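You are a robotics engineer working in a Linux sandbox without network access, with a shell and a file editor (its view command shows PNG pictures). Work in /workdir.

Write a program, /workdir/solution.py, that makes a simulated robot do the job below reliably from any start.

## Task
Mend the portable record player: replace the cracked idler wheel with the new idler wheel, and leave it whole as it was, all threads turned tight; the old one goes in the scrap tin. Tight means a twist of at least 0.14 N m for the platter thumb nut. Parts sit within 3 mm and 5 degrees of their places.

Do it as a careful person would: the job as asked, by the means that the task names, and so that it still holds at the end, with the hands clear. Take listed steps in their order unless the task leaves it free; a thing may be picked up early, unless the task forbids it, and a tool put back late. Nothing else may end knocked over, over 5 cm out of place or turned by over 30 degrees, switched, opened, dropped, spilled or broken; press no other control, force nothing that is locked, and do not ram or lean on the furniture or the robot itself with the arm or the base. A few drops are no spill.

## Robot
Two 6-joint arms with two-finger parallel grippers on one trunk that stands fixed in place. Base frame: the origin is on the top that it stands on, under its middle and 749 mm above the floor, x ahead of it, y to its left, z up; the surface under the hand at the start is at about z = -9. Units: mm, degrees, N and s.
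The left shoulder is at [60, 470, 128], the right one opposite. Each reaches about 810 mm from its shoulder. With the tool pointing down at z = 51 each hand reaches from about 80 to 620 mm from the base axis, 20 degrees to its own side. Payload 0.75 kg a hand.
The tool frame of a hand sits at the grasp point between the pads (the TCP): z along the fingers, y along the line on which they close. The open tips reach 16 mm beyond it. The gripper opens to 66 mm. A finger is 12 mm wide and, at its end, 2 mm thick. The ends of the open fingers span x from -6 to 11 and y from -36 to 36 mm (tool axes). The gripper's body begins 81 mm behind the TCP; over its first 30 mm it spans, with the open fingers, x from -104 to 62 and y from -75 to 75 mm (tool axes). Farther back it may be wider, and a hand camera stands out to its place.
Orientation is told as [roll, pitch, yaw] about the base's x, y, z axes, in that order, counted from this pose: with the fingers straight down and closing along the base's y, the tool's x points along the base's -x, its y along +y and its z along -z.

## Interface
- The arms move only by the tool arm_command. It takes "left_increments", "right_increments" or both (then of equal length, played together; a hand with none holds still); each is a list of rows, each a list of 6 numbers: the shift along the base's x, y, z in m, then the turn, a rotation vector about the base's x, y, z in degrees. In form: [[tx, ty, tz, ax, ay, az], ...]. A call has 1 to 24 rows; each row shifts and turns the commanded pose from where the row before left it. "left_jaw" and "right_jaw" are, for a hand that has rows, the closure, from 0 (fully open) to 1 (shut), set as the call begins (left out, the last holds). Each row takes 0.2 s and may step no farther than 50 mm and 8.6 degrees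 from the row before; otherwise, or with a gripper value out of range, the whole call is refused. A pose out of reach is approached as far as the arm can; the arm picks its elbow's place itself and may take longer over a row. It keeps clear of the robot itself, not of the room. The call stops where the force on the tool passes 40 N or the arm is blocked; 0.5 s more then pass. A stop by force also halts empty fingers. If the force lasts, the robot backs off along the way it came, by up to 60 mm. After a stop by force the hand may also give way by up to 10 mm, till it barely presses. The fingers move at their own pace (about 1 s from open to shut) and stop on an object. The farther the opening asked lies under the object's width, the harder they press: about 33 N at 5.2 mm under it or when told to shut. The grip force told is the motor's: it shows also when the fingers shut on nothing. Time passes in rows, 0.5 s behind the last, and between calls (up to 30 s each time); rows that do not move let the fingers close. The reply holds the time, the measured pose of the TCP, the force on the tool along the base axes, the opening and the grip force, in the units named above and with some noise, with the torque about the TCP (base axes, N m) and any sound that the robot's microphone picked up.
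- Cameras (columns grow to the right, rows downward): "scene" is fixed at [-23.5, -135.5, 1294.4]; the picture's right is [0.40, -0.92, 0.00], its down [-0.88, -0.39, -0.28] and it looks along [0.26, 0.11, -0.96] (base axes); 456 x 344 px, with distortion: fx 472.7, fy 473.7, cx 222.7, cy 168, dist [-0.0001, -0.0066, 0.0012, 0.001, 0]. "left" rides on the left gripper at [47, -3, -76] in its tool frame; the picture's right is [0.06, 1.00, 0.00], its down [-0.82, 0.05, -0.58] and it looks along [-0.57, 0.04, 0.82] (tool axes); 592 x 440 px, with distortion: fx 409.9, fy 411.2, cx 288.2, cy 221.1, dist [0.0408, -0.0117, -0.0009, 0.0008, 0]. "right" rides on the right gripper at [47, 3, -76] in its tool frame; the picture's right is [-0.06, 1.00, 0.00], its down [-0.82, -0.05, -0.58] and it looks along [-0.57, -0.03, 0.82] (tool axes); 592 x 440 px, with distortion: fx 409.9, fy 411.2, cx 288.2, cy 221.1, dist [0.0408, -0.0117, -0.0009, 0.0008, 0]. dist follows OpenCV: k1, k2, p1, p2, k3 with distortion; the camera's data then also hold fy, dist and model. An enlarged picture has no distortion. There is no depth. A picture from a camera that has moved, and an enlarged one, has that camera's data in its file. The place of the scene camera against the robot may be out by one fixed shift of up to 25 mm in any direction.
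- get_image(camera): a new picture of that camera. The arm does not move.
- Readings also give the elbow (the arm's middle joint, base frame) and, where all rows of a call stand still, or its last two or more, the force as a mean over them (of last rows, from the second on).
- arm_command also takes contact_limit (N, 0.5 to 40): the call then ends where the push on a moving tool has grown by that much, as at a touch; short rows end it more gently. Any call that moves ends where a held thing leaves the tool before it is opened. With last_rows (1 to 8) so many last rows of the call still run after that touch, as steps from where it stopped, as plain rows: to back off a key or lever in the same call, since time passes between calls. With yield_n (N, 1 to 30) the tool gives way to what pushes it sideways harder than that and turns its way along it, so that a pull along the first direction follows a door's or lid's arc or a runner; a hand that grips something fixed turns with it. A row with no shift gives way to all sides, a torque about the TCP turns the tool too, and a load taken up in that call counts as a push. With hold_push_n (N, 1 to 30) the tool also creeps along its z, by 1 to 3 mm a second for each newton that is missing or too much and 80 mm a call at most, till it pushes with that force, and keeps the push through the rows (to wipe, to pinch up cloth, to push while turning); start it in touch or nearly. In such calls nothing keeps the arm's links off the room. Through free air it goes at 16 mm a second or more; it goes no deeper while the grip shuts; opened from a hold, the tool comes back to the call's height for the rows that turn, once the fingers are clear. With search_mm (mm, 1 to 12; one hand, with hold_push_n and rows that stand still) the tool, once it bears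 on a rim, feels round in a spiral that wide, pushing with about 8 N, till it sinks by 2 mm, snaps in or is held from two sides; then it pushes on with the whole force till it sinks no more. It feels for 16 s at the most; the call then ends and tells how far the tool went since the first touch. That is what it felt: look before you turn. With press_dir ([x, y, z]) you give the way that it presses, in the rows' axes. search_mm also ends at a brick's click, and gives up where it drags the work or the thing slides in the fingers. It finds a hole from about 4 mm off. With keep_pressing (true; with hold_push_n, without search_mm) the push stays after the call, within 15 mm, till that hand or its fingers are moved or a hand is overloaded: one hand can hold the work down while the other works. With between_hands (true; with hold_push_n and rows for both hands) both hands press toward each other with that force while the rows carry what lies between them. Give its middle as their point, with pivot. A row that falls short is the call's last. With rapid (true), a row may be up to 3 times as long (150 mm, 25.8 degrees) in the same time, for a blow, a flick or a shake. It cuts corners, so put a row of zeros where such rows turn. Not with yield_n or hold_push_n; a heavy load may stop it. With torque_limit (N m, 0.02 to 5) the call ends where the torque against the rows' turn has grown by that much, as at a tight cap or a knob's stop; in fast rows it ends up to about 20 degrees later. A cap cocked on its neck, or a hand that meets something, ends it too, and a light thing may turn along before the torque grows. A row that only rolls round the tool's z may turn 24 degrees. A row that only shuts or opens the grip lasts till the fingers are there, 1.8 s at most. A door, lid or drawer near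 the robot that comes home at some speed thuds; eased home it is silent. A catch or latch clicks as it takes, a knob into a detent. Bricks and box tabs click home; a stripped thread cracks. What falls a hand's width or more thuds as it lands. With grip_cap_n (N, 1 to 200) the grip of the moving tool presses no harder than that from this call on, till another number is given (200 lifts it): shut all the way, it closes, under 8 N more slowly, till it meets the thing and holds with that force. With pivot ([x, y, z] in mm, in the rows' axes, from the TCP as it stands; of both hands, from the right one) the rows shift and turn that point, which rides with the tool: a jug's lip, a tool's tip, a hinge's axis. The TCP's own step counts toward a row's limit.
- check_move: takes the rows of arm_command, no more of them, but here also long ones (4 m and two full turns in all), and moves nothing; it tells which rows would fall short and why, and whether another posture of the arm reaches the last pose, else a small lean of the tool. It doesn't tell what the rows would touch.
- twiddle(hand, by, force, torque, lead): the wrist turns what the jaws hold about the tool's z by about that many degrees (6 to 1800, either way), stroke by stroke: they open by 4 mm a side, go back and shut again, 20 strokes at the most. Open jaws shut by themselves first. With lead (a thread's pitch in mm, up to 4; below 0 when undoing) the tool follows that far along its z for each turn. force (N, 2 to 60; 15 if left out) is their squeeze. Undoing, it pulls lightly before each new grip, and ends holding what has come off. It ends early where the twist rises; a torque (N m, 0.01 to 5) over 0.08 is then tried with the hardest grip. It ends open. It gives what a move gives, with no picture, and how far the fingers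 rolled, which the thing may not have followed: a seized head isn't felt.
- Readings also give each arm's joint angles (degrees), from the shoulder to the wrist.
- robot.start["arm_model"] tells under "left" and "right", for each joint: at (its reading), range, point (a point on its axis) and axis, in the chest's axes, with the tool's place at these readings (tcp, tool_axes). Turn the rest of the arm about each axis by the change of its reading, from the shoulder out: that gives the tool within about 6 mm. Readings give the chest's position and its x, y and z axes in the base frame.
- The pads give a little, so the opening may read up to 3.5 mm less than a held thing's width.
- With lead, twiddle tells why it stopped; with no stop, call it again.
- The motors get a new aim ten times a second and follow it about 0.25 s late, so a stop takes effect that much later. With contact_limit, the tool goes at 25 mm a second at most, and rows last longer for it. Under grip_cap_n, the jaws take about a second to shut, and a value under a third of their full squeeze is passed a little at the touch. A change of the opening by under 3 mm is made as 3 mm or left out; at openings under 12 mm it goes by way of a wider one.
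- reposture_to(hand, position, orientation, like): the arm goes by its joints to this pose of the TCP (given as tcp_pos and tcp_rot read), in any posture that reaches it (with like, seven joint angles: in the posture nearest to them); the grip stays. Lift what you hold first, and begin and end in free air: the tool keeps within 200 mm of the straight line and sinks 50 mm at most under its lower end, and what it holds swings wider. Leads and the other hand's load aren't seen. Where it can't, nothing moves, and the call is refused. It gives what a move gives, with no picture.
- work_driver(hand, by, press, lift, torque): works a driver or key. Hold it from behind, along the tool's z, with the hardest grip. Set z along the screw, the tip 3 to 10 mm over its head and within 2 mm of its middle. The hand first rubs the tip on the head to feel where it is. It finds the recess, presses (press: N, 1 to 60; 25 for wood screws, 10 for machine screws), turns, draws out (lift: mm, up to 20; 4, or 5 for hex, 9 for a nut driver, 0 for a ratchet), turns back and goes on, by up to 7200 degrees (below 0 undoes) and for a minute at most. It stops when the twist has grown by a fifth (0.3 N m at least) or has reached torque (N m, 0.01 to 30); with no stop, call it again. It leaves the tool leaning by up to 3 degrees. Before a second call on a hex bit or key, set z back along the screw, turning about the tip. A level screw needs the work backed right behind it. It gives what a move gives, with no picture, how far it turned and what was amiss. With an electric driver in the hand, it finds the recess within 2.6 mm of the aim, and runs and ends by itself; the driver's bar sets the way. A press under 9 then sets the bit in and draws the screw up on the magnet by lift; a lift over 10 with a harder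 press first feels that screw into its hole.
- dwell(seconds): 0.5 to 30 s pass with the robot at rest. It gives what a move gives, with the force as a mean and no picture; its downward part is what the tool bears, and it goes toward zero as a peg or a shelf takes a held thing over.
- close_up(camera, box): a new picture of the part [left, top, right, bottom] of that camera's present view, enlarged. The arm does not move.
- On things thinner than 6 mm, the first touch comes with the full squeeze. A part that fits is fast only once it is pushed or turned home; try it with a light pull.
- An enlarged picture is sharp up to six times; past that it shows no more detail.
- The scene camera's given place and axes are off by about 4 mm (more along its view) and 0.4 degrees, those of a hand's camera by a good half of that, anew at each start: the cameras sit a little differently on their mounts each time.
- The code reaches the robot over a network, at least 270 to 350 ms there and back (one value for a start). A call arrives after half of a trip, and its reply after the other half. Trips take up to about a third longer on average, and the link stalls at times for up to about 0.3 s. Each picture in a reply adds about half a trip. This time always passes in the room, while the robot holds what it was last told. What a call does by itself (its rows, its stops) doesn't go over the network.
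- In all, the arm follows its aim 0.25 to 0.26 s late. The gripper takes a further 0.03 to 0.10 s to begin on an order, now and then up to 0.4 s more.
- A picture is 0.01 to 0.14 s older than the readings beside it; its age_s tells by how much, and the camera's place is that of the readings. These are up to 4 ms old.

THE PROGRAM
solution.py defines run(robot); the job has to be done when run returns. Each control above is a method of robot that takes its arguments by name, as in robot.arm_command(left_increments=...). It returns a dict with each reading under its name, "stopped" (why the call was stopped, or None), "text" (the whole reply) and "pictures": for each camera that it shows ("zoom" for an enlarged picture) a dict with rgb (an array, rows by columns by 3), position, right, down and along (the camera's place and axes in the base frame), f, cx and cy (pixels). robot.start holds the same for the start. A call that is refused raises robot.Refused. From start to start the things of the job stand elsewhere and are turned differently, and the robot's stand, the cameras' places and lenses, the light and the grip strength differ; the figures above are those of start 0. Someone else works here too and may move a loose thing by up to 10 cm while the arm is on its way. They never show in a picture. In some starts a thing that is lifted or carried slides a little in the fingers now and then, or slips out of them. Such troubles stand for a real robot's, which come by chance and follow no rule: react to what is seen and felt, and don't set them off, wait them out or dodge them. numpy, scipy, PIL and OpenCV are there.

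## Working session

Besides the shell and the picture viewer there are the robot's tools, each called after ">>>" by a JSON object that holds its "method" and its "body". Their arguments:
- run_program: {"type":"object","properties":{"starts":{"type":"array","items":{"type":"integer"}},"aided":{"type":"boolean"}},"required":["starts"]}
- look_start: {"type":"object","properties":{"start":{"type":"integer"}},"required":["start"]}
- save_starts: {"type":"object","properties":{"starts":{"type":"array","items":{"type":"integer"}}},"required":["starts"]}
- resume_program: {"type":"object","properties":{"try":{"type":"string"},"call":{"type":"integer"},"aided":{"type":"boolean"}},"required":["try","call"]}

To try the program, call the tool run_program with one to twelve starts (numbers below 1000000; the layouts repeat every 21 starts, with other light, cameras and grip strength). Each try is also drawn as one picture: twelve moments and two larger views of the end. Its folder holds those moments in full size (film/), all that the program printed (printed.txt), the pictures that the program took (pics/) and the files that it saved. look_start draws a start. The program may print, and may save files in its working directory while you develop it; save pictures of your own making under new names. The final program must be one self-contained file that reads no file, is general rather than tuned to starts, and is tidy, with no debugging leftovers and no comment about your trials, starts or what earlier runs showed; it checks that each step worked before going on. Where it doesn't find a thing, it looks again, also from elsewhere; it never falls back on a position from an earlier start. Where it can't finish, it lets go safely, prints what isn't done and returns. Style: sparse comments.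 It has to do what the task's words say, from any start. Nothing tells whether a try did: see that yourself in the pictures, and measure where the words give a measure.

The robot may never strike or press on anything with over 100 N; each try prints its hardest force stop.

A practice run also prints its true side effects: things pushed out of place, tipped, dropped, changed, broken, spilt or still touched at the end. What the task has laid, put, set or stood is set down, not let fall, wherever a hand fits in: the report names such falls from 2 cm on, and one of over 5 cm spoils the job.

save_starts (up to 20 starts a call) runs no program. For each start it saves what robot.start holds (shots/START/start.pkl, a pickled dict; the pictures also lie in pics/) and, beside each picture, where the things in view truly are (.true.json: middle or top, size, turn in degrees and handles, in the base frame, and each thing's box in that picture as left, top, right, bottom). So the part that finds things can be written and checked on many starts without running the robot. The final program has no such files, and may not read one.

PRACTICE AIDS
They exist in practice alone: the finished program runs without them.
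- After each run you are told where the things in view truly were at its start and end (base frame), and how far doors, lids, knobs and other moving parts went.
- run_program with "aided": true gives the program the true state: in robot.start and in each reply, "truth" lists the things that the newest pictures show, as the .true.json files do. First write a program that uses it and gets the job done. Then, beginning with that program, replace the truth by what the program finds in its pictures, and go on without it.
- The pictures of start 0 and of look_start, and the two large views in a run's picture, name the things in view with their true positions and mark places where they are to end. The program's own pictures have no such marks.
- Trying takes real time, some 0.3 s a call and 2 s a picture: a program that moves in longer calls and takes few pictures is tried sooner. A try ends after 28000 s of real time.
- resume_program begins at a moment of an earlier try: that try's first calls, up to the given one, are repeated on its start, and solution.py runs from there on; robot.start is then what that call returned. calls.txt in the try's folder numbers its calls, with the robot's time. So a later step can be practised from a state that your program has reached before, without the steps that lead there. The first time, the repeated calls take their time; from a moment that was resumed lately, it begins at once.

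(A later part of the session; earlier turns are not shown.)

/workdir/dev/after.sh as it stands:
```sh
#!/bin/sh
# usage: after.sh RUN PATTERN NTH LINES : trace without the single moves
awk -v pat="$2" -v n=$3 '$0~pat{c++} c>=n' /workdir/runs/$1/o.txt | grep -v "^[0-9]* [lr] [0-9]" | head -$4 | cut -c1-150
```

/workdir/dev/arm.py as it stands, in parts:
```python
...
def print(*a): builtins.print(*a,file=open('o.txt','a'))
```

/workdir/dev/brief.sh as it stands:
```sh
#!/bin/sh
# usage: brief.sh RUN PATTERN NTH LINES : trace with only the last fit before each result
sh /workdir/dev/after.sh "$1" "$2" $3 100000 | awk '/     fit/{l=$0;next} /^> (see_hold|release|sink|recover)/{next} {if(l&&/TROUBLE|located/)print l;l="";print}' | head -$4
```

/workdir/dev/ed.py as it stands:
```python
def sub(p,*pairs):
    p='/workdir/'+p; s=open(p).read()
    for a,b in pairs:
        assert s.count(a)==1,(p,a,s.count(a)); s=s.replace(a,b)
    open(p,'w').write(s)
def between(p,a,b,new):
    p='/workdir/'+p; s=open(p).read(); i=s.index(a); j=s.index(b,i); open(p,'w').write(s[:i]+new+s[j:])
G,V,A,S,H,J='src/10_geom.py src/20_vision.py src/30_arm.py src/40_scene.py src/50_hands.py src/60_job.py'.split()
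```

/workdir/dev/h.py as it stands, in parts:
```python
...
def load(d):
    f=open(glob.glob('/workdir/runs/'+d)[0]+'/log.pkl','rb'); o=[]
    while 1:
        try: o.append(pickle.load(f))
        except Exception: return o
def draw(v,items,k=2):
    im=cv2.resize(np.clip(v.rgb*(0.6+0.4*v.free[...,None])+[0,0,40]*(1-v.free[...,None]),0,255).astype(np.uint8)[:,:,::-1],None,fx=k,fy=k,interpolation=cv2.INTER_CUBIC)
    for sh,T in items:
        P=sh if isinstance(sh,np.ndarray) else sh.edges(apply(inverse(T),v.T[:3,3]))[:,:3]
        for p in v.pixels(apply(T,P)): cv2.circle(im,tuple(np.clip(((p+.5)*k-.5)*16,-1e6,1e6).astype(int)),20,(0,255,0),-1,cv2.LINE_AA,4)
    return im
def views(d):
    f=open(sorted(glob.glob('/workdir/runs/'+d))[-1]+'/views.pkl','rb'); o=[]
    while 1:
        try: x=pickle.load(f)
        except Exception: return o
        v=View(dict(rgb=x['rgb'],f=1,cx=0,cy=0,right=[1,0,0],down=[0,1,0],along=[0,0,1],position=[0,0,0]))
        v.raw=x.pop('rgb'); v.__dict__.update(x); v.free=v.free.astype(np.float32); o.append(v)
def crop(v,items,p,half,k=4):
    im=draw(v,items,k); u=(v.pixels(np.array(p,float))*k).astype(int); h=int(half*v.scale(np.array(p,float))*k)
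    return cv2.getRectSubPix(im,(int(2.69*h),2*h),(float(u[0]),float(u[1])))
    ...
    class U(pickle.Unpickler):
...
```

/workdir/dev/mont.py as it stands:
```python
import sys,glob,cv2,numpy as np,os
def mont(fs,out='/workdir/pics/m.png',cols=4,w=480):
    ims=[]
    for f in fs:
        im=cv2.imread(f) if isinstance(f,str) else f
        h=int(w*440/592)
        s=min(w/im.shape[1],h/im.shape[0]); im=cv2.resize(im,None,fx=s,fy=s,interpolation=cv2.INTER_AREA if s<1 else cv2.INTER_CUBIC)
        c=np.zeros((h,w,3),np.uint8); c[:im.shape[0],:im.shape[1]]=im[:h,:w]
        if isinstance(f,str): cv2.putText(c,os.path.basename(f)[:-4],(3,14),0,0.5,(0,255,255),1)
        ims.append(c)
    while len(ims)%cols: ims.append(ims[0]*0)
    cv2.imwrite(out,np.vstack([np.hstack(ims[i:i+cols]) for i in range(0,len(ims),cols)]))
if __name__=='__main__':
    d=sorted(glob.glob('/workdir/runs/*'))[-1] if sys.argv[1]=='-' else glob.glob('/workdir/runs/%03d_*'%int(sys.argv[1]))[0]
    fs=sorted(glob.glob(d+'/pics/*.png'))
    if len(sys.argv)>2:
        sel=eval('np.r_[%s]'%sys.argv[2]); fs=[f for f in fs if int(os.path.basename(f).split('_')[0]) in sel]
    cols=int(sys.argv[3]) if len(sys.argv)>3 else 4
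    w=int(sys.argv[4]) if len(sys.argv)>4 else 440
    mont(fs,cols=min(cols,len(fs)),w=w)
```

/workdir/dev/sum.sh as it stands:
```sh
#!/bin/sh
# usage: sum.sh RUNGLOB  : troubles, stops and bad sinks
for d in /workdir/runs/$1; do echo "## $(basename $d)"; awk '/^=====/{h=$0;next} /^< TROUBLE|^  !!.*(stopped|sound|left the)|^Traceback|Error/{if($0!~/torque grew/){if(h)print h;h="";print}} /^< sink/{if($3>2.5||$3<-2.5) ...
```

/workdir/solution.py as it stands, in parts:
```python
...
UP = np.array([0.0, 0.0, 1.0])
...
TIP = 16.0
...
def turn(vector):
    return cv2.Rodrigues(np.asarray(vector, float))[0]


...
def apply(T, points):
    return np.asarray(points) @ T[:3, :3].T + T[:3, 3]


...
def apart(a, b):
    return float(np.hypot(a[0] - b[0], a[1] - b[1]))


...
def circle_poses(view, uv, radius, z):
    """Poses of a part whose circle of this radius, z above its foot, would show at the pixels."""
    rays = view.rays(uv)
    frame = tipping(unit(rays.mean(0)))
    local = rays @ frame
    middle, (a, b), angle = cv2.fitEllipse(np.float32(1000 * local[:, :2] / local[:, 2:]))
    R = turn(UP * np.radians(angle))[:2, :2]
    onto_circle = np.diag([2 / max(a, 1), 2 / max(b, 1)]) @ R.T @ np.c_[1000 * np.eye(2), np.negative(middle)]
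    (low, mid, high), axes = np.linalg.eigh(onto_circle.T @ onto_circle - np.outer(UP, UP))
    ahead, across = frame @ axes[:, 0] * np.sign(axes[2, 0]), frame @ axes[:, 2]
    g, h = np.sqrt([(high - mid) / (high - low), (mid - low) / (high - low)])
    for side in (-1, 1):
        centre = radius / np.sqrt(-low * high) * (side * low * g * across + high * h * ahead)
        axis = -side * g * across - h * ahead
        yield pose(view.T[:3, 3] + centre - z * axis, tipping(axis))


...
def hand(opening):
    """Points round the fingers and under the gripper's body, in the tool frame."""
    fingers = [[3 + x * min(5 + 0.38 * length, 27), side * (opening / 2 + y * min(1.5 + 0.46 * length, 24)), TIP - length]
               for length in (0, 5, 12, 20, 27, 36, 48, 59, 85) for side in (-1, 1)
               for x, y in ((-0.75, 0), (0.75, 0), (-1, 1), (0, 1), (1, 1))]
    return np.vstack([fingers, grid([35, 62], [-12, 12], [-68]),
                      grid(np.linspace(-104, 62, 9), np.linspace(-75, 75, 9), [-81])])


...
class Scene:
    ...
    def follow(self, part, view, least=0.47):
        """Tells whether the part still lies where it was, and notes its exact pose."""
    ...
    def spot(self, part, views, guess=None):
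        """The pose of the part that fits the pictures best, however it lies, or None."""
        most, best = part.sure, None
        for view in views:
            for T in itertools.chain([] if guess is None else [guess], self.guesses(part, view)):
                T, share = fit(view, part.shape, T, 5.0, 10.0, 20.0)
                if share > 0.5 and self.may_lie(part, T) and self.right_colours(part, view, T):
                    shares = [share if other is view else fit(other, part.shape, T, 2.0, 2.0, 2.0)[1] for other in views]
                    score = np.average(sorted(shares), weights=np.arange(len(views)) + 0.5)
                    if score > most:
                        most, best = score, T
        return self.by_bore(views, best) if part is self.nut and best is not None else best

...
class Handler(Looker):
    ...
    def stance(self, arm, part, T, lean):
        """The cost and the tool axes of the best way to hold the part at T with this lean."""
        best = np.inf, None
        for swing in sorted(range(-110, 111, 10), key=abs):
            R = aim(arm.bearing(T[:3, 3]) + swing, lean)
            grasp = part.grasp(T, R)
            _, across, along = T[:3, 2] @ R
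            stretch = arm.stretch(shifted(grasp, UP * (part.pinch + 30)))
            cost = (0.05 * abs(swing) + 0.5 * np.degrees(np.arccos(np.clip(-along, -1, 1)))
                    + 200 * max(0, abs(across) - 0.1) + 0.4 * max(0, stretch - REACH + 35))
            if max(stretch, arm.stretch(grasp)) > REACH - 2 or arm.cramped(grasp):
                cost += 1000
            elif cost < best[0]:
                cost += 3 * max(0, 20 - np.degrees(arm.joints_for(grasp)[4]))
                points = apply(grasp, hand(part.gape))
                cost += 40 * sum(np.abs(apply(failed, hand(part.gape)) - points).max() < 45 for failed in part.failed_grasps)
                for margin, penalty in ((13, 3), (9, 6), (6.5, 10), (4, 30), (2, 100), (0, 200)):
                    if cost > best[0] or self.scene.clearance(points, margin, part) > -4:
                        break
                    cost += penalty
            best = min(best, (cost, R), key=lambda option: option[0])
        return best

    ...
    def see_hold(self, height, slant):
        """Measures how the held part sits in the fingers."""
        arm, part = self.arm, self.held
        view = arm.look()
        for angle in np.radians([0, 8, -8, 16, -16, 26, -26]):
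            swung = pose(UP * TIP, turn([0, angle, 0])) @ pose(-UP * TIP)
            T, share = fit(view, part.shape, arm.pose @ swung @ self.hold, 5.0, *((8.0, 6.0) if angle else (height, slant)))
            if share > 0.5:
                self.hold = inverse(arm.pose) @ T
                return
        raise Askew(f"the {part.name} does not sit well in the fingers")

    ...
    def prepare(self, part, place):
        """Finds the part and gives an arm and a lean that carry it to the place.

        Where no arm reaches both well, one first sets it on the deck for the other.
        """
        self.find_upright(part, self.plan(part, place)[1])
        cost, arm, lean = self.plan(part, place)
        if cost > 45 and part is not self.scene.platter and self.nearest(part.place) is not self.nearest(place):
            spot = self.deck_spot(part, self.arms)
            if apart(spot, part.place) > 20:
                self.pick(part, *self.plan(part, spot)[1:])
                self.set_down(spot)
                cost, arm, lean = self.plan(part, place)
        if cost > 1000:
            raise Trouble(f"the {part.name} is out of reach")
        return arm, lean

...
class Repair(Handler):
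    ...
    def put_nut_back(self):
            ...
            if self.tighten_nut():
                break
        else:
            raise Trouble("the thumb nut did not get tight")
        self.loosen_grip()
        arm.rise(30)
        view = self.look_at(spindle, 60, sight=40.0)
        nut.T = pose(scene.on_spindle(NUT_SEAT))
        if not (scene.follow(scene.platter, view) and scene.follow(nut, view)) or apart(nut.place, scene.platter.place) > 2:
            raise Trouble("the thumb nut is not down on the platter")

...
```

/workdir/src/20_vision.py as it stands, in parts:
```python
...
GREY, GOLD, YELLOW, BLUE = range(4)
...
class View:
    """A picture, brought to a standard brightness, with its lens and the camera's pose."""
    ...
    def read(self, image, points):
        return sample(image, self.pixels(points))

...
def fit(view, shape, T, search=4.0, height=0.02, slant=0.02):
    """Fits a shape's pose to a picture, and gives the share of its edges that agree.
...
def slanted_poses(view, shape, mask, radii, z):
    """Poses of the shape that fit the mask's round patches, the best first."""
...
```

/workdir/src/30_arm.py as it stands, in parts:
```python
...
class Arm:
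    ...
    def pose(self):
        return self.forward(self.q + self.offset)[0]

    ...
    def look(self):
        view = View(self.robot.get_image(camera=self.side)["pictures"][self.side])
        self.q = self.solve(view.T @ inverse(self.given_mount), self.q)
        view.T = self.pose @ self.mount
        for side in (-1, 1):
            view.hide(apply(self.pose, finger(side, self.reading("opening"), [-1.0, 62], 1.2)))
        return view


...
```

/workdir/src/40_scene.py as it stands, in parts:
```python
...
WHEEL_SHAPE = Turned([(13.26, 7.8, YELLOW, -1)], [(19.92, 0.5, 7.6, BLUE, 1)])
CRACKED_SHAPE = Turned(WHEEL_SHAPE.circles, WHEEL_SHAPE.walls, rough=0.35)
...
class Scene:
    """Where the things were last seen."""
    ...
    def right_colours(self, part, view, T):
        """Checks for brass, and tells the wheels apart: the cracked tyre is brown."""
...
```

```bash
cd /workdir; ls runs | tail -2; diff -r src bak/src_034 && echo same; sh dev/sum.sh '034_start147' | cut -c1-130; n=$(grep -n "held back" runs/034_start147/o.txt | head -1 | cut -d: -f1); head -$((n+14)) runs/034_start147/o.txt | grep -v "     fit" | tail -32 | cut -c1-175
```

```text
034_start149
034_start150
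same
## 034_start147
 1 ===== take the thumb nut off
 1   !! DROP stopped thumb nut [  1.   1. 124.]
 1 < TROUBLE unscrew dropped thumb nut
 1   !! 165 stopped in row 8 (left hand): the held thing left the tool; the commanded pose is now the measured one
 1 < TROUBLE turn_nut the left hand was stopped: stopped in row 8 (left hand): the held thing left the tool; the commanded pose is
 1 < TROUBLE unscrew the left hand was stopped: stopped in row 8 (left hand): the held thing left the tool; the commanded pose is 
 1 ===== lift the platter off
 1   !! DROP stopped platter [ -2.  -2. 121.]
 1 < TROUBLE set_down dropped platter
 1 ===== put the cracked wheel in the scrap tin
 1   !! DROP stopped cracked wheel [ 34. -38. 115.]
 1 < TROUBLE set_down dropped cracked wheel
 1 < TROUBLE prepare dropped cracked wheel
 1 ===== fit the new wheel
 1 < TROUBLE pick the left hand was held back
 1 ===== put the platter back
 1   !! DROP stopped platter [-160.  -25.  121.]
362 l 9 620.8 [311.7 171.3 150.3] err [-0.2  0.5 -0.5] [-0.3  0.1  0.2] qe [ 0.33 -0.06 -1.01 -0.06  0.05 -0.21] [-6.2, 8.9, -1.5] -0.02 66.0 0.0
363 look left
> pick new wheel left 30
364 l 12 624.8 [ 273.5 -172.   137.2] err [-2.1  0.9 -6.7] [-2.5 -0.8 -0.1] qe [ 0.02 -0.45 -1.23  0.21  0.22 -0.36] [-8.1, 22.4, -4.1] 0.0 66.0 0.0
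365 l 4 626.4 [ 275.6 -173.5   59.5] err [-0.1 -0.6 -2.9] [ 0.3  0.  -0.2] qe [-0.17 -0.86  0.88  0.11 -0.7   0.05] [0.7, -3.9, 4.3] 0.03 66.0 0.1
366 l 4 628.2 [ 275.7 -173.2   58. ]  qe [-0.19 -0.91  0.71  0.25 -0.58 -0.21] [-2.1, 6.9, 1.3] 0.02 53.0 0.0
367 look left
368 l 2 629.9 [ 274.  -168.7   39.7]  qe [ 0.07 -1.75 -0.03  0.12 -0.3   0.04] [6.0, -15.8, 1.3] -0.02 53.0 0.0
369 l 2 631.2 [ 271.3 -169.9   40.5]  qe [ 0.09 -0.85 -1.13  0.01  0.11  0.14] [-6.2, 18.7, -0.7] -0.05 53.0 0.2
370 l 2 632.4 [ 271.5 -173.2   43.2]  qe [ 0.11 -0.56 -0.66 -0.06 -0.04  0.22] [-7.3, 23.9, -1.1] -0.03 53.0 0.0
371 l 2 633.7 [ 271.7 -173.7   40.4]  qe [ 0.11 -0.76 -0.03  0.02 -0.28  0.1 ] [2.0, -6.5, 3.9] -0.03 53.0 0.1
372 l 1 634.8 [ 271.  -171.5   32.1]  qe [ 0.11 -1.09 -0.14  0.09 -0.34  0.05] [3.8, -11.8, 2.5] -0.03 53.0 0.1
373 l 4 636.8 [ 270.8 -171.2   31.8]  qe [ 0.12 -0.98 -0.41  0.02 -0.18  0.19] [-4.2, 14.1, 0.5] -0.01 38.8 32.5
> see_hold 0.2 0.5
374 look left
< hold new wheel [ 2.1  0.4 17.7] [-27.5  -0.2] true tilt 1
375 l 4 639.0 [ 269.  -169.9   35.1] err [ -1.5   1.6 -13.2] [0.6 0.3 0.1] qe [ 0.03 -3.71 -1.95 -0.04  1.42  0.02] [-1.2, 1.8, -23.5] 0.02 38.8 32.9
< TROUBLE pick the left hand was held back
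> recover
376 look left
377 l 1 640.5 [ 268.7 -170.1   33. ]  qe [ 0.01 -1.74 -0.64 -0.07  0.47  0.01] [8.2, -24.6, 0.7] 0.01 38.8 33.1
378 l 4 642.1 [ 268.7 -169.9   32.4]  qe [ 0.01 -1.6  -1.07 -0.06  0.86  0.02] [9.4, -27.2, 1.0] 0.01 38.8 32.9
379 l 3 643.5 [ 267.7 -169.1   33.4] err [ -1.    0.7 -10.9] [ 0.3  0.  -0. ] qe [-0.07 -3.6  -1.83  0.03  1.6  -0.04] [1.7, -5.8, -18.5] 0.01 38.8 33.0
380 l 3 645.0 [ 266.4 -168.2   34.4] err [ -1.4   0.9 -11. ] [ 0.3  0.5 -0.1] qe [-0.03 -3.66 -1.69 -0.47  1.35  0.19] [-2.9, 3.0, -22.7] 0.0 38.8 32.7
381 l 1 646.0 [ 266.2 -168.5   33.9]  qe [-0.05 -1.81 -0.14  0.09  0.   -0.18] [5.6, -17.5, 1.5] -0.06 38.8 32.8
> release
382 l 4 647.8 [ 266.  -168.2   33. ]  qe [-0.05 -1.83 -0.26  0.09  0.03 -0.19] [5.2, -17.4, 0.9] -0.03 52.8 0.0
383 l 5 649.7 [ 265.5 -166.4   62.2] err [-0.5  1.7 -0.8] [ 0.   0.  -0.2] qe [-0.02 -2.44 -2.21 -0.01  1.13  0.01] [-0.4, -0.9, -5.8] 0.01 52.8 0.1
> prepare new wheel [298.7 164.   73.9]
> locate new wheel left
384 l 4 653.2 [ 264.7 -164.7  146.8] err [-0.7  1.7  1.8] [-3.1 -1.   0. ] qe [-0.05 -2.63 -1.24  0.08  0.17  0.17] [-0.2, 2.5, -6.1] 0.01 52.8 0.1
385 l 23 658.7 [372.6 425.  197.9] err [-2.4  2.  -0.1] [ 0.   0.2 -0.4] qe [ 0.14  0.13 -1.06  0.15  0.15  0.42] [-9.6, -0.2, -5.0] -0.04 52.8 0.1
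```

```bash
cd /workdir; sh dev/sum.sh '034_*' | grep -v "DROP\|dropped" | awk '/=====/{h=$0;next} /^##/{print;next} {print h, "|", $0}' | cut -c1-150
```

```text
## 034_start140
 1 ===== put the cracked wheel in the scrap tin |  1 < sink 4.0
## 034_start141
## 034_start142
## 034_start143
 1 ===== fit the new wheel |  1 < sink 8.8
 1 ===== fit the new wheel |  1 < sink 9.2
 1 ===== fit the new wheel |  1 < sink 8.9
## 034_start144
 1 ===== take the thumb nut off |  1 < sink 10.1
## 034_start145
 1 ===== put the cracked wheel in the scrap tin |  1 < sink 2.9
## 034_start147
 1 ===== take the thumb nut off |  1   !! 165 stopped in row 8 (left hand): the held thing left the tool; the commanded pose is now the measured one
 1 ===== take the thumb nut off |  1 < TROUBLE turn_nut the left hand was stopped: stopped in row 8 (left hand): the held thing left the tool; the com
 1 ===== take the thumb nut off |  1 < TROUBLE unscrew the left hand was stopped: stopped in row 8 (left hand): the held thing left the tool; the comm
 1 ===== fit the new wheel |  1 < TROUBLE pick the left hand was held back
## 034_start148
 1 ===== put the cracked wheel in the scrap tin |  1 < sink 2.9
 1 ===== put the platter back |  1 < sink 29.3
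## 034_start149
## 034_start150
 1 ===== put the cracked wheel in the scrap tin |  1 < TROUBLE pick the cracked wheel is no longer where it was
 1 ===== fit the new wheel |  1 < sink 10.0
```

```bash
cd /workdir; n=$(grep -n "^< sink 10" runs/034_start144/o.txt | head -1 | cut -d: -f1); head -$((n+3)) runs/034_start144/o.txt | grep -v "     fit" | tail -19 | cut -c1-165; n=$(grep -n "no longer" runs/034_start150/o.txt | head -1 | cut -d: -f1); head -$((n)) runs/034_start150/o.txt | grep -v "^[0-9]* [lr] [0-9]" | tail -7 | cut -c1-150; sh dev/brief.sh 034_start143 "fit the new" 1 20 | grep -v look
```

```text
> see_hold 0.2 0.5
151 look left
< hold thumb nut [-8.8  1.  17.5] [40.2 -3.8] true tilt 86
152 l 4 305.0 [332.9 143.8 131.9] err [0.5 0.6 2.9] [ 0.4 -0.3  0. ] qe [ 0.04 -1.98 -0.29  0.81 -0.49 -0.51] [2.1, -0.4, -9.9] -0.14 24.5 33.1
153 l 17 309.4 [275.7 172.5 132.9] err [ 0.5 -0.   1.2] [-0.1 -0.  -0.3] qe [-0.2  -0.18 -0.48  0.37  0.18  0.08] [-11.0, 12.6, -3.1] 0.04 24.5 32.9
154 l 1 310.5 [274.9 171.8 102.7] err [-0.3 -0.7  2.5] [-0.1  0.1 -0.1] qe [-0.23 -0.13  0.45  0.1  -0.69  0.36] [0.1, -2.7, 4.2] -0.05 24.5 33.5
> see_hold 3.0 4.0
155 look left
< hold thumb nut [-7.9  0.7 15.7] [41.4 -3. ] true tilt 5
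156 l 3 312.5 [275.8 172.2  94. ] err [ 0.8 -0.3  2.9] [-0.2  0.1 -0.1] qe [ 0.23 -0.12 -0.25 -0.2  -0.13  0.46] [-9.6, 13.2, -1.4] 0.03 24.5 33.1
> sink [271.4 177.2  66.5]
157 l 1 313.6 [275.7 171.9  94. ]  qe [ 0.23 -0.17  0.21 -0.2  -0.61  0.16] [-0.9, 1.8, 3.5] -0.01 24.5 33.5
158 l 1 314.7 [275.9 171.7  93.5]  qe [ 0.23 -0.17  0.58 -0.14 -0.86  0.04] [-0.2, 0.2, 5.4] 0.06 24.5 32.9
159 l 1 315.8 [276.  171.7  93.2]  qe [ 0.21 -0.17  0.97 -0.05 -1.16  0.08] [3.0, -3.8, 12.8] 0.08 24.5 33.3
160 l 1 316.9 [276.2 171.7  93.3]  qe [ 0.05 -1.14 -0.21 -0.05 -0.03 -0.06] [-3.5, 3.4, -2.4] 0.04 24.5 33.0
< sink 10.089532773197934
> release
161 l 4 318.8 [276.2 171.7  93.3]  qe [ 0.02 -1.15 -0.2   0.01 -0.04  0.02] [-4.7, 3.7, -1.1] 0.05 34.6 0.1
162 l 4 320.4 [276.8 171.4 121.6] err [ 0.5 -0.3 -1.7] [0.4 0.4 0. ] qe [ 0.06 -2.57 -0.26  0.14 -0.05  0.27] [-0.3, 0.8, -6.5] 0.01 34.6 0.1
     fit CRACKED [ 379.6 -125.1    4.5] d [ 2.8 -5.8  0.8] tilt 0.0 share 0.73
  located cracked wheel [ 379.6 -125.1    0.8] tilt 0.0 true [377.0, -125.0, 7.0] 180
< prepare ('right', 15)
> pick cracked wheel right 15
315 look right
     fit CRACKED [ 375.1 -130.1    8.4] d [-4.6 -4.9  3.9] tilt 0.0 share 0.00
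< TROUBLE pick the cracked wheel is no longer where it was
===== fit the new wheel
> prepare new wheel [316.2 167.1  74.7]
> locate new wheel right
     fit WHEEL [ 295.8 -248.8   14.1] d [-0.4 -0.2  0.3] tilt 0.0 share 0.96
  located new wheel [ 295.8 -248.8    7.3] tilt 0.0 true [289.0, -250.0, 18.0] 0
> pick new wheel right 10
< hold new wheel [ 3.5 -0.4 17.1] [-10.1   0.3] true tilt 1
> set_down [284.7  61.8  71.7]
< hold new wheel [ 3.3 -0.4 17.6] [-8.7  1.2] true tilt 1
< sink 0.28973920278137943
< prepare ('left', 0)
> locate_works left
> pick new wheel left 0
```

```bash
cd /workdir; cat > dev/g9.py <<'E'
exec(open('/workdir/dev/h.py').read())
vs=[v for v in views('034_start150') if 309<=v.n<=315]
ims=[]
for v in vs:
    T=pose([379.6,-125.1,4.5]); U,s=fit(v,CRACKED_SHAPE,T,12,8,.3); print(v.n,U[:3,3],s,v.truth['cracked idler wheel']['centre'])
    ims.append(draw(v,[(CRACKED_SHAPE,T)],1))
mont(ims,cols=2,w=560)
E
python3 dev/g9.py
```

```text
309 [ 369.41 -131.78   -1.2 ] 0.0 [377.0, -125.0, 7.0]
311 [ 379.61 -125.14    4.51] 0.7307692307692307 [377.0, -125.0, 7.0]
315 [ 367.33 -139.22    4.72] 0.21428571428571427 [358.0, -141.0, 7.0]
```

View /workdir/pics/m.png

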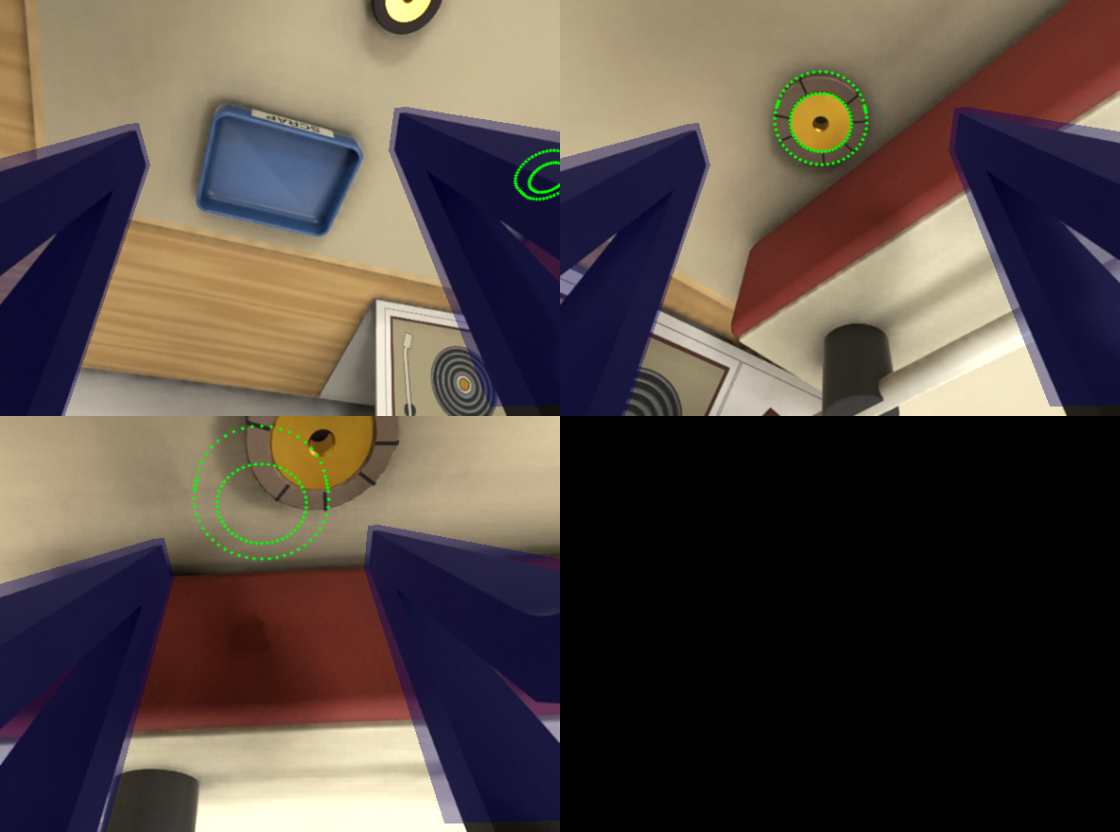

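```bash
cd /workdir; python3 - <<'E'
exec(open('/workdir/dev/ed.py').read())
sub(H,("if cost > 45 and","if cost > 33 and"),
("""                points = apply(grasp, hand(part.gape))
                cost += 40 * sum(np.abs(apply(failed, hand(part.gape)) - points).max() < 45 for failed in part.failed_grasps)
""","""                points, *failed = (apply(each, hand(part.gape)) for each in (grasp, *part.failed_grasps))
                cost += 40 * sum(np.abs(other - points).max() < 45 for other in failed)
"""),
("""            swung = pose(UP * TIP, turn([0, angle, 0])) @ pose(-UP * TIP)
            T, share = fit(view, part.shape, arm.pose @ swung @ self.hold, 5.0, *((8.0, 6.0) if angle else (height, slant)))
""","""            guess = arm.pose @ pose(UP * TIP, turn([0, angle, 0])) @ pose(-UP * TIP) @ self.hold
            T, share = fit(view, part.shape, guess, 5.0, *((8.0, 6.0) if angle else (height, slant)))
"""))
sub(A,("""    fingers = [[3 + x * min(5 + 0.38 * length, 27), side * (opening / 2 + y * min(1.5 + 0.46 * length, 24)), TIP - length]
               for length in (0, 5, 12, 20, 27, 36, 48, 59, 85) for side in (-1, 1)
""","""    fingers = [[3 + x * min(5 + 0.38 * back, 27), side * (opening / 2 + y * min(1.5 + 0.46 * back, 24)), TIP - back]
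               for back in (0, 5, 12, 20, 27, 36, 48, 59, 85) for side in (-1, 1)
"""))
sub(S,("""                    shares = [share if other is view else fit(other, part.shape, T, 2.0, 2.0, 2.0)[1] for other in views]
""","""                    shares = [share] + [fit(other, part.shape, T, 2, 2, 2)[1] for other in views if other is not view]
"""))
sub(V,("np.linalg.eigh(onto_circle.T @ onto_circle - np.outer(UP, UP))","np.linalg.eigh(np.nan_to_num(onto_circle.T @ onto_circle) - np.outer(UP, UP))\n    if not low < 0 < mid:\n        return"))
sub(J,("""        if not (scene.follow(scene.platter, view) and scene.follow(nut, view)) or apart(nut.place, scene.platter.place) > 2:
""","""        seen = scene.follow(scene.platter, view) and scene.follow(nut, view)
        if not seen or apart(nut.place, scene.platter.place) > 2:
"""))
E
cat src/*.py > solution.py; awk 'length>120{print FILENAME":"FNR": "length}' solution.py; python3 - <<'E'
import ast,re
s=open('/workdir/solution.py').read(); t=ast.parse(s)
names=[n.name for n in ast.walk(t) if isinstance(n,(ast.FunctionDef,ast.ClassDef))]+[x.id for n in t.body if isinstance(n,ast.Assign) for x in ast.walk(n.targets[0]) if isinstance(x,ast.Name)]+[a.asname or a.name for n in t.body if isinstance(n,(ast.Import,ast.ImportFrom)) for a in n.names]
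print('unused',[n for n in set(names) if len(re.findall(r'\b'+n+r'\b',s))<2]); print(len(s.splitlines()), re.findall(r'truth|open\(|dbg|pickle',s))
E
grep -n "#" solution.py | cut -c1-130
```

```text
unused ['run']
1536 []
34:# ---------------------------------------------------------------- geometry
89:# ---------------------------------------------------------------- pictures
333:# ---------------------------------------------------------------- arms
616:# ---------------------------------------------------------------- the things
618:# Heights above the board, and places in the player's frame, whose origin is under the spindle.
747:        if part is self.nut:  # too small for its distance to show
873:# ---------------------------------------------------------------- looking
1040:# ---------------------------------------------------------------- handling
1284:# ---------------------------------------------------------------- the job
```

>>> {"method": "run_program", "body": {"starts": [20,151,152,153,154,155,156,157,158,159,160]}}

```text
start 20: the program ran to its end; ended at 973 s after 567 calls; force stops 0; side effects: none; picture: runs/035_start20/film.png
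truly, at the start (base frame, mm): portable record player middle [353.0, 53.0, 59.0], turned -94.0 degrees; new idler wheel middle [313.0, -216.0, 17.0], turned -89.0 degrees; turntable platter middle [364.0, 88.0, 88.0], turned -94.0 degrees; platter thumb nut middle [364.0, 88.0, 111.0], turned -94.0 degrees; phono scrap top [449.0, -252.0, 9.0], turned -88.0 degrees; record player project board middle [365.0, 26.0, 7.0], turned -88.0 degrees; scrap tin middle [449.0, -252.0, 16.0], turned -88.0 degrees; record player leaflet middle [642.0, 56.0, 128.0], turned -89.0 degrees
truly, at the end (base frame, mm): portable record player middle [353.0, 53.0, 59.0], turned -94.0 degrees; turntable platter middle [364.0, 87.0, 88.0], turned -43.0 degrees; platter thumb nut middle [363.0, 88.0, 111.0], turned 115.0 degrees; cracked idler wheel middle [454.0, -249.0, 13.0], turned 165.0 degrees; phono scrap top [450.0, -251.0, 9.0], turned -88.0 degrees; scrap tin middle [450.0, -251.0, 16.0], turned -88.0 degrees; record player project board middle [365.0, 26.0, 7.0], turned -88.0 degrees
Trouble: the left hand was stopped: stopped in row 7 (left hand): the held thing left the tool; the commanded pose is now the measured one.
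The idler wheel is replaced and the thumb nut is tight.

start 151: the program ran to its end; ended at 897 s after 542 calls; force stops 0; side effects: none; picture: runs/035_start151/film.png
truly, at the start (base frame, mm): portable record player middle [342.0, 110.0, 59.0], turned -74.0 degrees; new idler wheel middle [289.0, -181.0, 17.0], turned -89.0 degrees; turntable platter middle [340.0, 145.0, 88.0], turned -74.0 degrees; platter thumb nut middle [340.0, 145.0, 111.0], turned -74.0 degrees; phono scrap top [425.0, -217.0, 9.0], turned -88.0 degrees; record player project board middle [342.0, 61.0, 7.0], turned -88.0 degrees; scrap tin middle [425.0, -217.0, 16.0], turned -88.0 degrees; record player leaflet middle [636.0, 20.0, 129.0], turned -90.0 degrees
truly, at the end (base frame, mm): portable record player middle [342.0, 110.0, 59.0], turned -74.0 degrees; turntable platter middle [340.0, 147.0, 88.0], turned -84.0 degrees; platter thumb nut middle [340.0, 146.0, 111.0], turned 139.0 degrees; cracked idler wheel middle [428.0, -215.0, 13.0], turned 147.0 degrees; phono scrap top [426.0, -217.0, 9.0], turned -88.0 degrees; scrap tin middle [426.0, -217.0, 16.0], turned -88.0 degrees; record player project board middle [342.0, 61.0, 7.0], turned -88.0 degrees
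The idler wheel is replaced and the thumb nut is tight.

start 152: the program ran to its end; ended at 886 s after 510 calls; force stops 0; side effects: none; picture: runs/035_start152/film.png
truly, at the start (base frame, mm): portable record player middle [342.0, 78.0, 58.0], turned -77.0 degrees; new idler wheel middle [299.0, -257.0, 16.0], turned -92.0 degrees; turntable platter middle [342.0, 114.0, 87.0], turned -77.0 degrees; platter thumb nut middle [342.0, 114.0, 110.0], turned -77.0 degrees; phono scrap top [433.0, -299.0, 8.0], turned -91.0 degrees; record player project board middle [363.0, -18.0, 6.0], turned -91.0 degrees; scrap tin middle [433.0, -299.0, 15.0], turned -91.0 degrees; record player leaflet middle [633.0, -22.0, 128.0], turned -91.0 degrees
truly, at the end (base frame, mm): portable record player middle [342.0, 78.0, 58.0], turned -77.0 degrees; turntable platter middle [342.0, 115.0, 87.0], turned -77.0 degrees; platter thumb nut middle [342.0, 114.0, 110.0], turned 119.0 degrees; cracked idler wheel middle [441.0, -295.0, 12.0], turned 152.0 degrees; phono scrap top [434.0, -299.0, 8.0], turned -91.0 degrees; scrap tin middle [434.0, -299.0, 15.0], turned -91.0 degrees
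The idler wheel is replaced and the thumb nut is tight.

start 153: the program ran to its end; ended at 941 s after 544 calls; force stops 0; side effects: none; picture: runs/035_start153/film.png
truly, at the start (base frame, mm): portable record player middle [364.0, 41.0, 58.0], turned -87.0 degrees; new idler wheel middle [332.0, -235.0, 16.0], turned -87.0 degrees; turntable platter middle [370.0, 76.0, 87.0], turned -87.0 degrees; platter thumb nut middle [370.0, 76.0, 110.0], turned -87.0 degrees; phono scrap top [441.0, -219.0, 8.0], turned 104.0 degrees; scrap tin middle [441.0, -219.0, 15.0], turned 104.0 degrees; record player project board middle [376.0, 8.0, 6.0], turned -86.0 degrees; record player leaflet middle [651.0, 31.0, 128.0], turned -86.0 degrees
truly, at the end (base frame, mm): portable record player middle [364.0, 41.0, 58.0], turned -87.0 degrees; turntable platter middle [370.0, 77.0, 87.0], turned -88.0 degrees; platter thumb nut middle [370.0, 77.0, 110.0], turned 143.0 degrees; cracked idler wheel middle [445.0, -216.0, 12.0], turned 172.0 degrees; phono scrap top [442.0, -219.0, 8.0], turned 104.0 degrees; scrap tin middle [442.0, -219.0, 15.0], turned 104.0 degrees
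The idler wheel is replaced and the thumb nut is tight.

start 154: the program ran to its end; ended at 862 s after 502 calls; force stops 0; side effects: none; picture: runs/035_start154/film.png
truly, at the start (base frame, mm): portable record player middle [314.0, 133.0, 60.0], turned -86.0 degrees; new idler wheel middle [284.0, -248.0, 18.0], turned -91.0 degrees; turntable platter middle [320.0, 169.0, 89.0], turned -86.0 degrees; platter thumb nut middle [320.0, 169.0, 112.0], turned -86.0 degrees; phono scrap top [420.0, -286.0, 10.0], turned -89.0 degrees; record player project board middle [342.0, -7.0, 8.0], turned -89.0 degrees; scrap tin middle [420.0, -286.0, 17.0], turned -89.0 degrees; record player leaflet middle [612.0, -4.0, 130.0], turned -89.0 degrees
truly, at the end (base frame, mm): portable record player middle [314.0, 134.0, 60.0], turned -86.0 degrees; turntable platter middle [319.0, 169.0, 89.0], turned -58.0 degrees; platter thumb nut middle [319.0, 169.0, 112.0], turned 142.0 degrees; cracked idler wheel middle [425.0, -283.0, 14.0], turned 143.0 degrees; phono scrap top [420.0, -287.0, 10.0], turned -89.0 degrees; scrap tin middle [420.0, -287.0, 17.0], turned -89.0 degrees
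Trouble: the left hand was stopped: stopped in row 7 (left hand): the held thing left the tool; the commanded pose is now the measured one.
The idler wheel is replaced and the thumb nut is tight.

start 155: the program ran to its end; ended at 943 s after 551 calls; force stops 1, the hardest at 40 N; side effects: none; picture: runs/035_start155/film.png
truly, at the start (base frame, mm): portable record player middle [354.0, -10.0, 61.0], turned -112.0 degrees; new idler wheel middle [291.0, -245.0, 19.0], turned -94.0 degrees; turntable platter middle [374.0, 20.0, 90.0], turned -112.0 degrees; platter thumb nut middle [374.0, 20.0, 113.0], turned -112.0 degrees; phono scrap top [283.0, -340.0, 11.0], turned -91.0 degrees; scrap tin middle [283.0, -340.0, 18.0], turned -91.0 degrees; record player project board middle [362.0, -8.0, 9.0], turned -93.0 degrees; record player leaflet middle [642.0, -51.0, 131.0], turned -94.0 degrees
truly, at the end (base frame, mm): portable record player middle [354.0, -9.0, 61.0], turned -112.0 degrees; turntable platter middle [374.0, 21.0, 90.0], turned -162.0 degrees; platter thumb nut middle [374.0, 21.0, 113.0], turned 63.0 degrees; cracked idler wheel middle [287.0, -339.0, 15.0], turned 161.0 degrees; phono scrap top [283.0, -340.0, 11.0], turned -91.0 degrees; scrap tin middle [283.0, -340.0, 18.0], turned -91.0 degrees
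The idler wheel is replaced and the thumb nut is tight.

start 156: the program ran to its end; ended at 789 s after 460 calls; force stops 1, the hardest at 48 N; side effects: none; picture: runs/035_start156/film.png
truly, at the start (base frame, mm): portable record player middle [373.0, -91.0, 62.0], turned -84.0 degrees; new idler wheel middle [289.0, -297.0, 20.0], turned -96.0 degrees; turntable platter middle [378.0, -56.0, 91.0], turned -84.0 degrees; platter thumb nut middle [378.0, -56.0, 114.0], turned -84.0 degrees; phono scrap top [420.0, -348.0, 12.0], turned -95.0 degrees; scrap tin middle [420.0, -348.0, 19.0], turned -95.0 degrees; record player project board middle [369.0, -63.0, 10.0], turned -95.0 degrees
truly, at the end (base frame, mm): portable record player middle [373.0, -92.0, 62.0], turned -84.0 degrees; turntable platter middle [378.0, -57.0, 91.0], turned -84.0 degrees; platter thumb nut middle [378.0, -56.0, 114.0], turned 111.0 degrees; cracked idler wheel middle [425.0, -346.0, 16.0], turned -83.0 degrees; phono scrap top [420.0, -349.0, 12.0], turned -95.0 degrees; scrap tin middle [420.0, -349.0, 19.0], turned -95.0 degrees; record player project board middle [369.0, -63.0, 10.0], turned -95.0 degrees; record player leaflet middle [648.0, -132.0, 132.0], turned -95.0 degrees
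Trouble: the left hand was stopped: stopped in row 1 (left hand): the force on the tool passed its limit at 48 N (the readings are from after the stop); the commanded pose is now the measured one.
The idler wheel is replaced and the thumb nut is tight.

start 157: the program ran to its end; ended at 784 s after 466 calls; force stops 1, the hardest at 40 N; side effects: none; picture: runs/035_start157/film.png
truly, at the start (base frame, mm): portable record player middle [356.0, -40.0, 60.0], turned -81.0 degrees; new idler wheel middle [314.0, -231.0, 18.0], turned -89.0 degrees; turntable platter middle [358.0, -4.0, 89.0], turned -81.0 degrees; platter thumb nut middle [358.0, -4.0, 112.0], turned -81.0 degrees; phono scrap top [451.0, -266.0, 10.0], turned -88.0 degrees; scrap tin middle [451.0, -266.0, 17.0], turned -88.0 degrees; record player project board middle [365.0, 11.0, 8.0], turned -88.0 degrees
truly, at the end (base frame, mm): portable record player middle [355.0, -40.0, 60.0], turned -81.0 degrees; turntable platter middle [357.0, -5.0, 89.0], turned -14.0 degrees; platter thumb nut middle [358.0, -4.0, 112.0], turned 136.0 degrees; cracked idler wheel middle [453.0, -262.0, 14.0], turned -76.0 degrees; phono scrap top [451.0, -267.0, 10.0], turned -88.0 degrees; scrap tin middle [451.0, -267.0, 17.0], turned -88.0 degrees
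The idler wheel is replaced and the thumb nut is tight.

start 158: the program ran to its end; ended at 800 s after 446 calls; force stops 0; side effects: none; picture: runs/035_start158/film.png
truly, at the start (base frame, mm): portable record player middle [338.0, 71.0, 54.0], turned -66.0 degrees; new idler wheel middle [311.0, -300.0, 12.0], turned -85.0 degrees; turntable platter middle [331.0, 106.0, 83.0], turned -66.0 degrees; platter thumb nut middle [331.0, 106.0, 106.0], turned -66.0 degrees; phono scrap top [281.0, -196.0, 4.0], turned 34.0 degrees; scrap tin middle [281.0, -196.0, 11.0], turned 34.0 degrees; record player project board middle [345.0, -55.0, 2.0], turned -84.0 degrees; record player leaflet middle [620.0, 38.0, 124.0], turned -85.0 degrees
truly, at the end (base frame, mm): portable record player middle [338.0, 71.0, 54.0], turned -66.0 degrees; turntable platter middle [331.0, 106.0, 83.0], turned -66.0 degrees; platter thumb nut middle [331.0, 107.0, 106.0], turned 143.0 degrees; cracked idler wheel middle [283.0, -194.0, 8.0], turned -6.0 degrees; phono scrap top [280.0, -197.0, 4.0], turned 34.0 degrees; scrap tin middle [280.0, -197.0, 11.0], turned 34.0 degrees; record player project board middle [345.0, -55.0, 2.0], turned -84.0 degrees
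The idler wheel is replaced and the thumb nut is tight.

start 159: the program ran to its end; ended at 839 s after 501 calls; force stops 0; side effects: none; picture: runs/035_start159/film.png
truly, at the start (base frame, mm): portable record player middle [359.0, 123.0, 57.0], turned -73.0 degrees; new idler wheel middle [299.0, -232.0, 15.0], turned -90.0 degrees; turntable platter middle [356.0, 159.0, 86.0], turned -73.0 degrees; platter thumb nut middle [356.0, 159.0, 109.0], turned -73.0 degrees; phono scrap top [434.0, -269.0, 7.0], turned -89.0 degrees; record player project board middle [354.0, 9.0, 5.0], turned -89.0 degrees; scrap tin middle [434.0, -269.0, 14.0], turned -89.0 degrees; record player leaflet middle [648.0, -46.0, 127.0], turned -90.0 degrees
truly, at the end (base frame, mm): portable record player middle [359.0, 123.0, 57.0], turned -73.0 degrees; turntable platter middle [357.0, 159.0, 86.0], turned -74.0 degrees; platter thumb nut middle [356.0, 159.0, 109.0], turned 167.0 degrees; cracked idler wheel middle [438.0, -267.0, 11.0], turned 140.0 degrees; phono scrap top [435.0, -269.0, 7.0], turned -89.0 degrees; scrap tin middle [435.0, -269.0, 14.0], turned -89.0 degrees
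The idler wheel is replaced and the thumb nut is tight.

start 160: the program ran to its end; ended at 807 s after 461 calls; force stops 0; side effects: none; picture: runs/035_start160/film.png
truly, at the start (base frame, mm): portable record player middle [359.0, 21.0, 62.0], turned -75.0 degrees; new idler wheel middle [297.0, -245.0, 20.0], turned -94.0 degrees; turntable platter middle [358.0, 57.0, 91.0], turned -75.0 degrees; platter thumb nut middle [358.0, 57.0, 113.0], turned -75.0 degrees; phono scrap top [430.0, -291.0, 12.0], turned -93.0 degrees; record player project board middle [369.0, -8.0, 10.0], turned -93.0 degrees; scrap tin middle [430.0, -291.0, 19.0], turned -93.0 degrees; record player leaflet middle [651.0, 24.0, 131.0], turned -92.0 degrees
truly, at the end (base frame, mm): portable record player middle [359.0, 21.0, 62.0], turned -75.0 degrees; turntable platter middle [358.0, 56.0, 91.0], turned -76.0 degrees; platter thumb nut middle [357.0, 57.0, 113.0], turned 141.0 degrees; cracked idler wheel middle [435.0, -290.0, 16.0], turned -66.0 degrees; phono scrap top [431.0, -291.0, 12.0], turned -93.0 degrees; scrap tin middle [431.0, -291.0, 19.0], turned -93.0 degrees
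Trouble: the right hand was held back.
The idler wheel is replaced and the thumb nut is tight.
```

View /workdir/runs/035_start20/film.png

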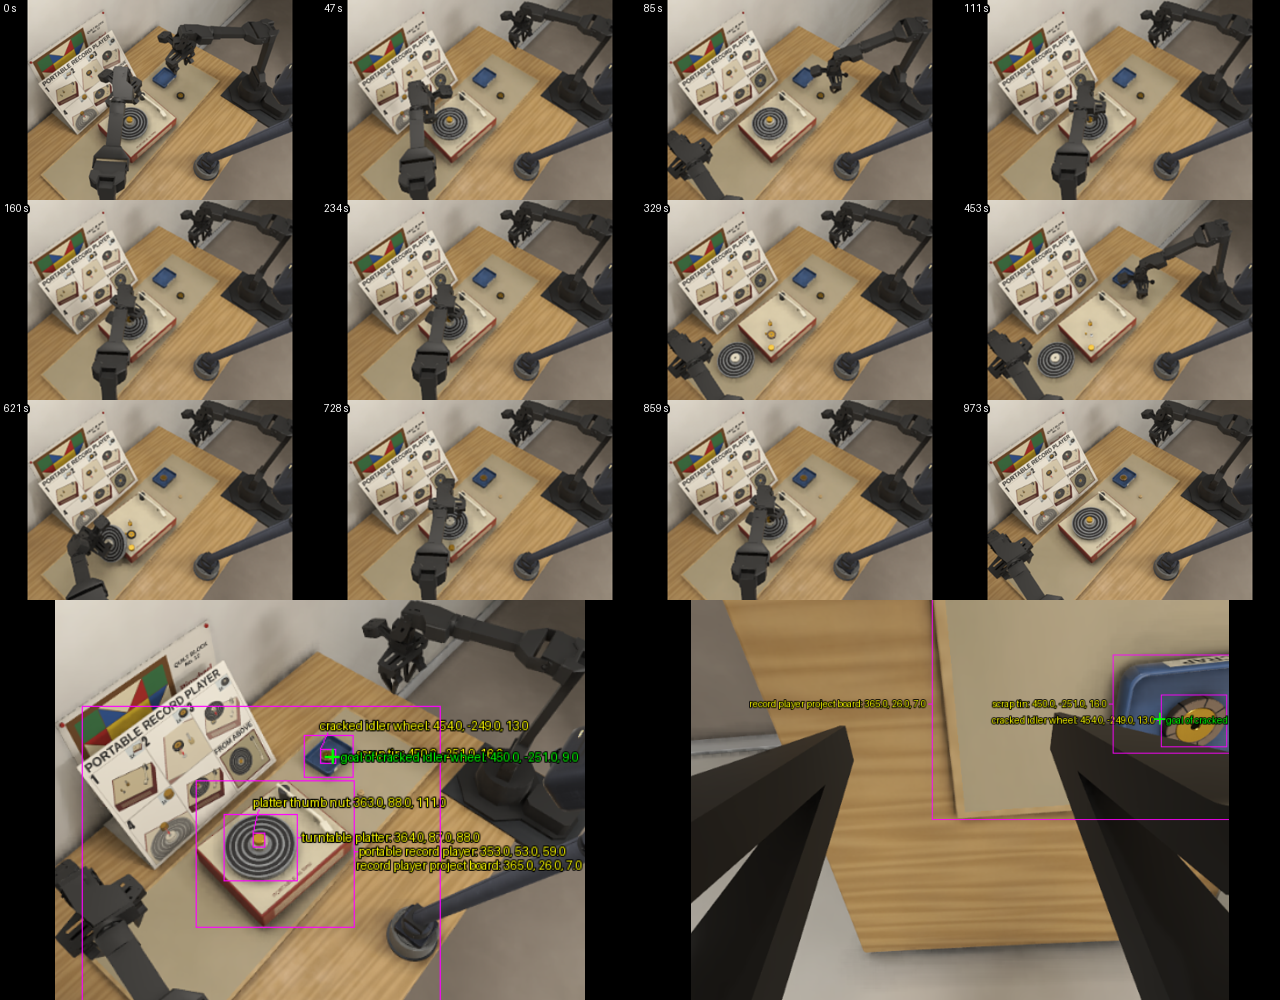

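```bash
cd /workdir; cp solution.py bak/solution_035.py; rm -rf bak/src_035; cp -r src bak/src_035; ls runs/035_start156; ls runs/035_start156/pics/*.png | xargs -n1 basename | tr '\n' ' ' | sed 's/.png//g'; echo; head -c 400 $(ls runs/035_start156/pics/*.json | tail -1); tail -2 runs/035_start156/calls.txt
```

```text
calls.txt
film
film.png
pics
printed.txt
solution.py
000_left 000_right 000_scene 003_left 004_right 010_left 012_left 015_left 017_left 020_left 025_right 028_right 030_right 033_right 035_right 041_left 044_left 049_right 052_right 055_right 057_right 060_right 062_right 066_right 153_right 166_right 171_left 174_left 184_left 189_left 207_left 209_left 212_left 215_left 219_right 221_right 224_right 227_right 239_right 244_right 246_right 269_right 271_right 275_right 279_right 288_right 293_right 311_right 313_right 315_right 319_left 321_left 325_left 336_left 340_left 385_left 389_right 392_right 395_right 411_right 416_right 508_right 
{"position": [310.1, -146.3, 246.0], "right": [-0.7151, 0.6976, -0.0439], "down": [0.5784, 0.6259, 0.523], "along": [0.3924, 0.3486, -0.8511], "f": 409.9, "cx": 288.2, "cy": 221.1, "fy": 411.2, "dist": [0.0408, -0.0117, -0.0009, 0.0008, 0], "model": "radial", "age_s": 0.101}459 787.8 s reposture_to
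460 788.9 s reposture_to
```

```bash
cd /workdir; cat > dev/lastwheel.py <<'E'
exec(open('/workdir/dev/h.py').read())
import json
ims=[]; sc=Scene()
for d in sorted(glob.glob('/workdir/runs/'+sys.argv[1])):
    fs=sorted(glob.glob(d+'/pics/*.png'),key=lambda f:int(os.path.basename(f).split('_')[0]))
    for f in fs[::-1][:25]:
        v=View(dict(json.load(open(f[:-3]+'json')),rgb=cv2.imread(f)[:,:,::-1])); brass=v.layers[...,GOLD]>.5*v.layers[...,GREY]+5
        R=[fit(v,WHEEL_SHAPE,T,4,10,20) for T in slanted_poses(v,WHEEL_SHAPE,brass,[13.3],8)[:2]]
        R=[r for r in R if r[1]>.75 and sc.right_colours(sc.new,v,r[0])]
        if R:
            T=max(R,key=lambda r:r[1])[0]; im=crop(v,[],T[:3,3],62,1); cv2.putText(im,d.split('start')[1]+' '+os.path.basename(f)[:-4],(5,22),0,.7,(0,0,255),2); ims.append(cv2.resize(im,(390,290))); break
    else: print('none',d)
    c=[l.split() for l in open(d+'/calls.txt')]; last=max(i for i,l in enumerate(c) if l[3]=='get_image'); t=[float(l[1]) for l in c]
    print(d[-3:],c[last][0],np.diff(t[last-9:last]))
mont(ims,cols=4,w=390)
E
python3 dev/lastwheel.py '035_*'
```

```text
151 540 [1.8 1.8 1.9 1.  1.8 1.7 2.  1.6]
152 508 [1.8 1.9 1.8 1.  1.8 1.6 2.1 1.7]
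153 542 [2.  1.9 1.9 1.1 1.8 2.  2.  2.4]
154 500 [1.8 1.9 1.9 1.1 1.8 1.7 2.4 1.7]
155 549 [1.8 1.9 1.8 1.1 2.9 1.6 2.5 1.8]
156 457 [1.  1.9 1.8 1.  1.9 1.6 2.  2.3]
157 463 [1.8 1.9 1.8 1.  1.8 1.8 2.  1.8]
158 444 [1.8 1.9 1.9 1.1 1.9 1.7 2.1 1.9]
159 499 [1.8 1.8 1.8 1.  1.9 1.6 2.1 1.9]
160 459 [1.1 1.9 1.9 1.1 1.9 1.8 2.2 2.2]
t20 565 [1.9 1.8 1.9 1.  2.3 1.8 2.1 1.4]
```

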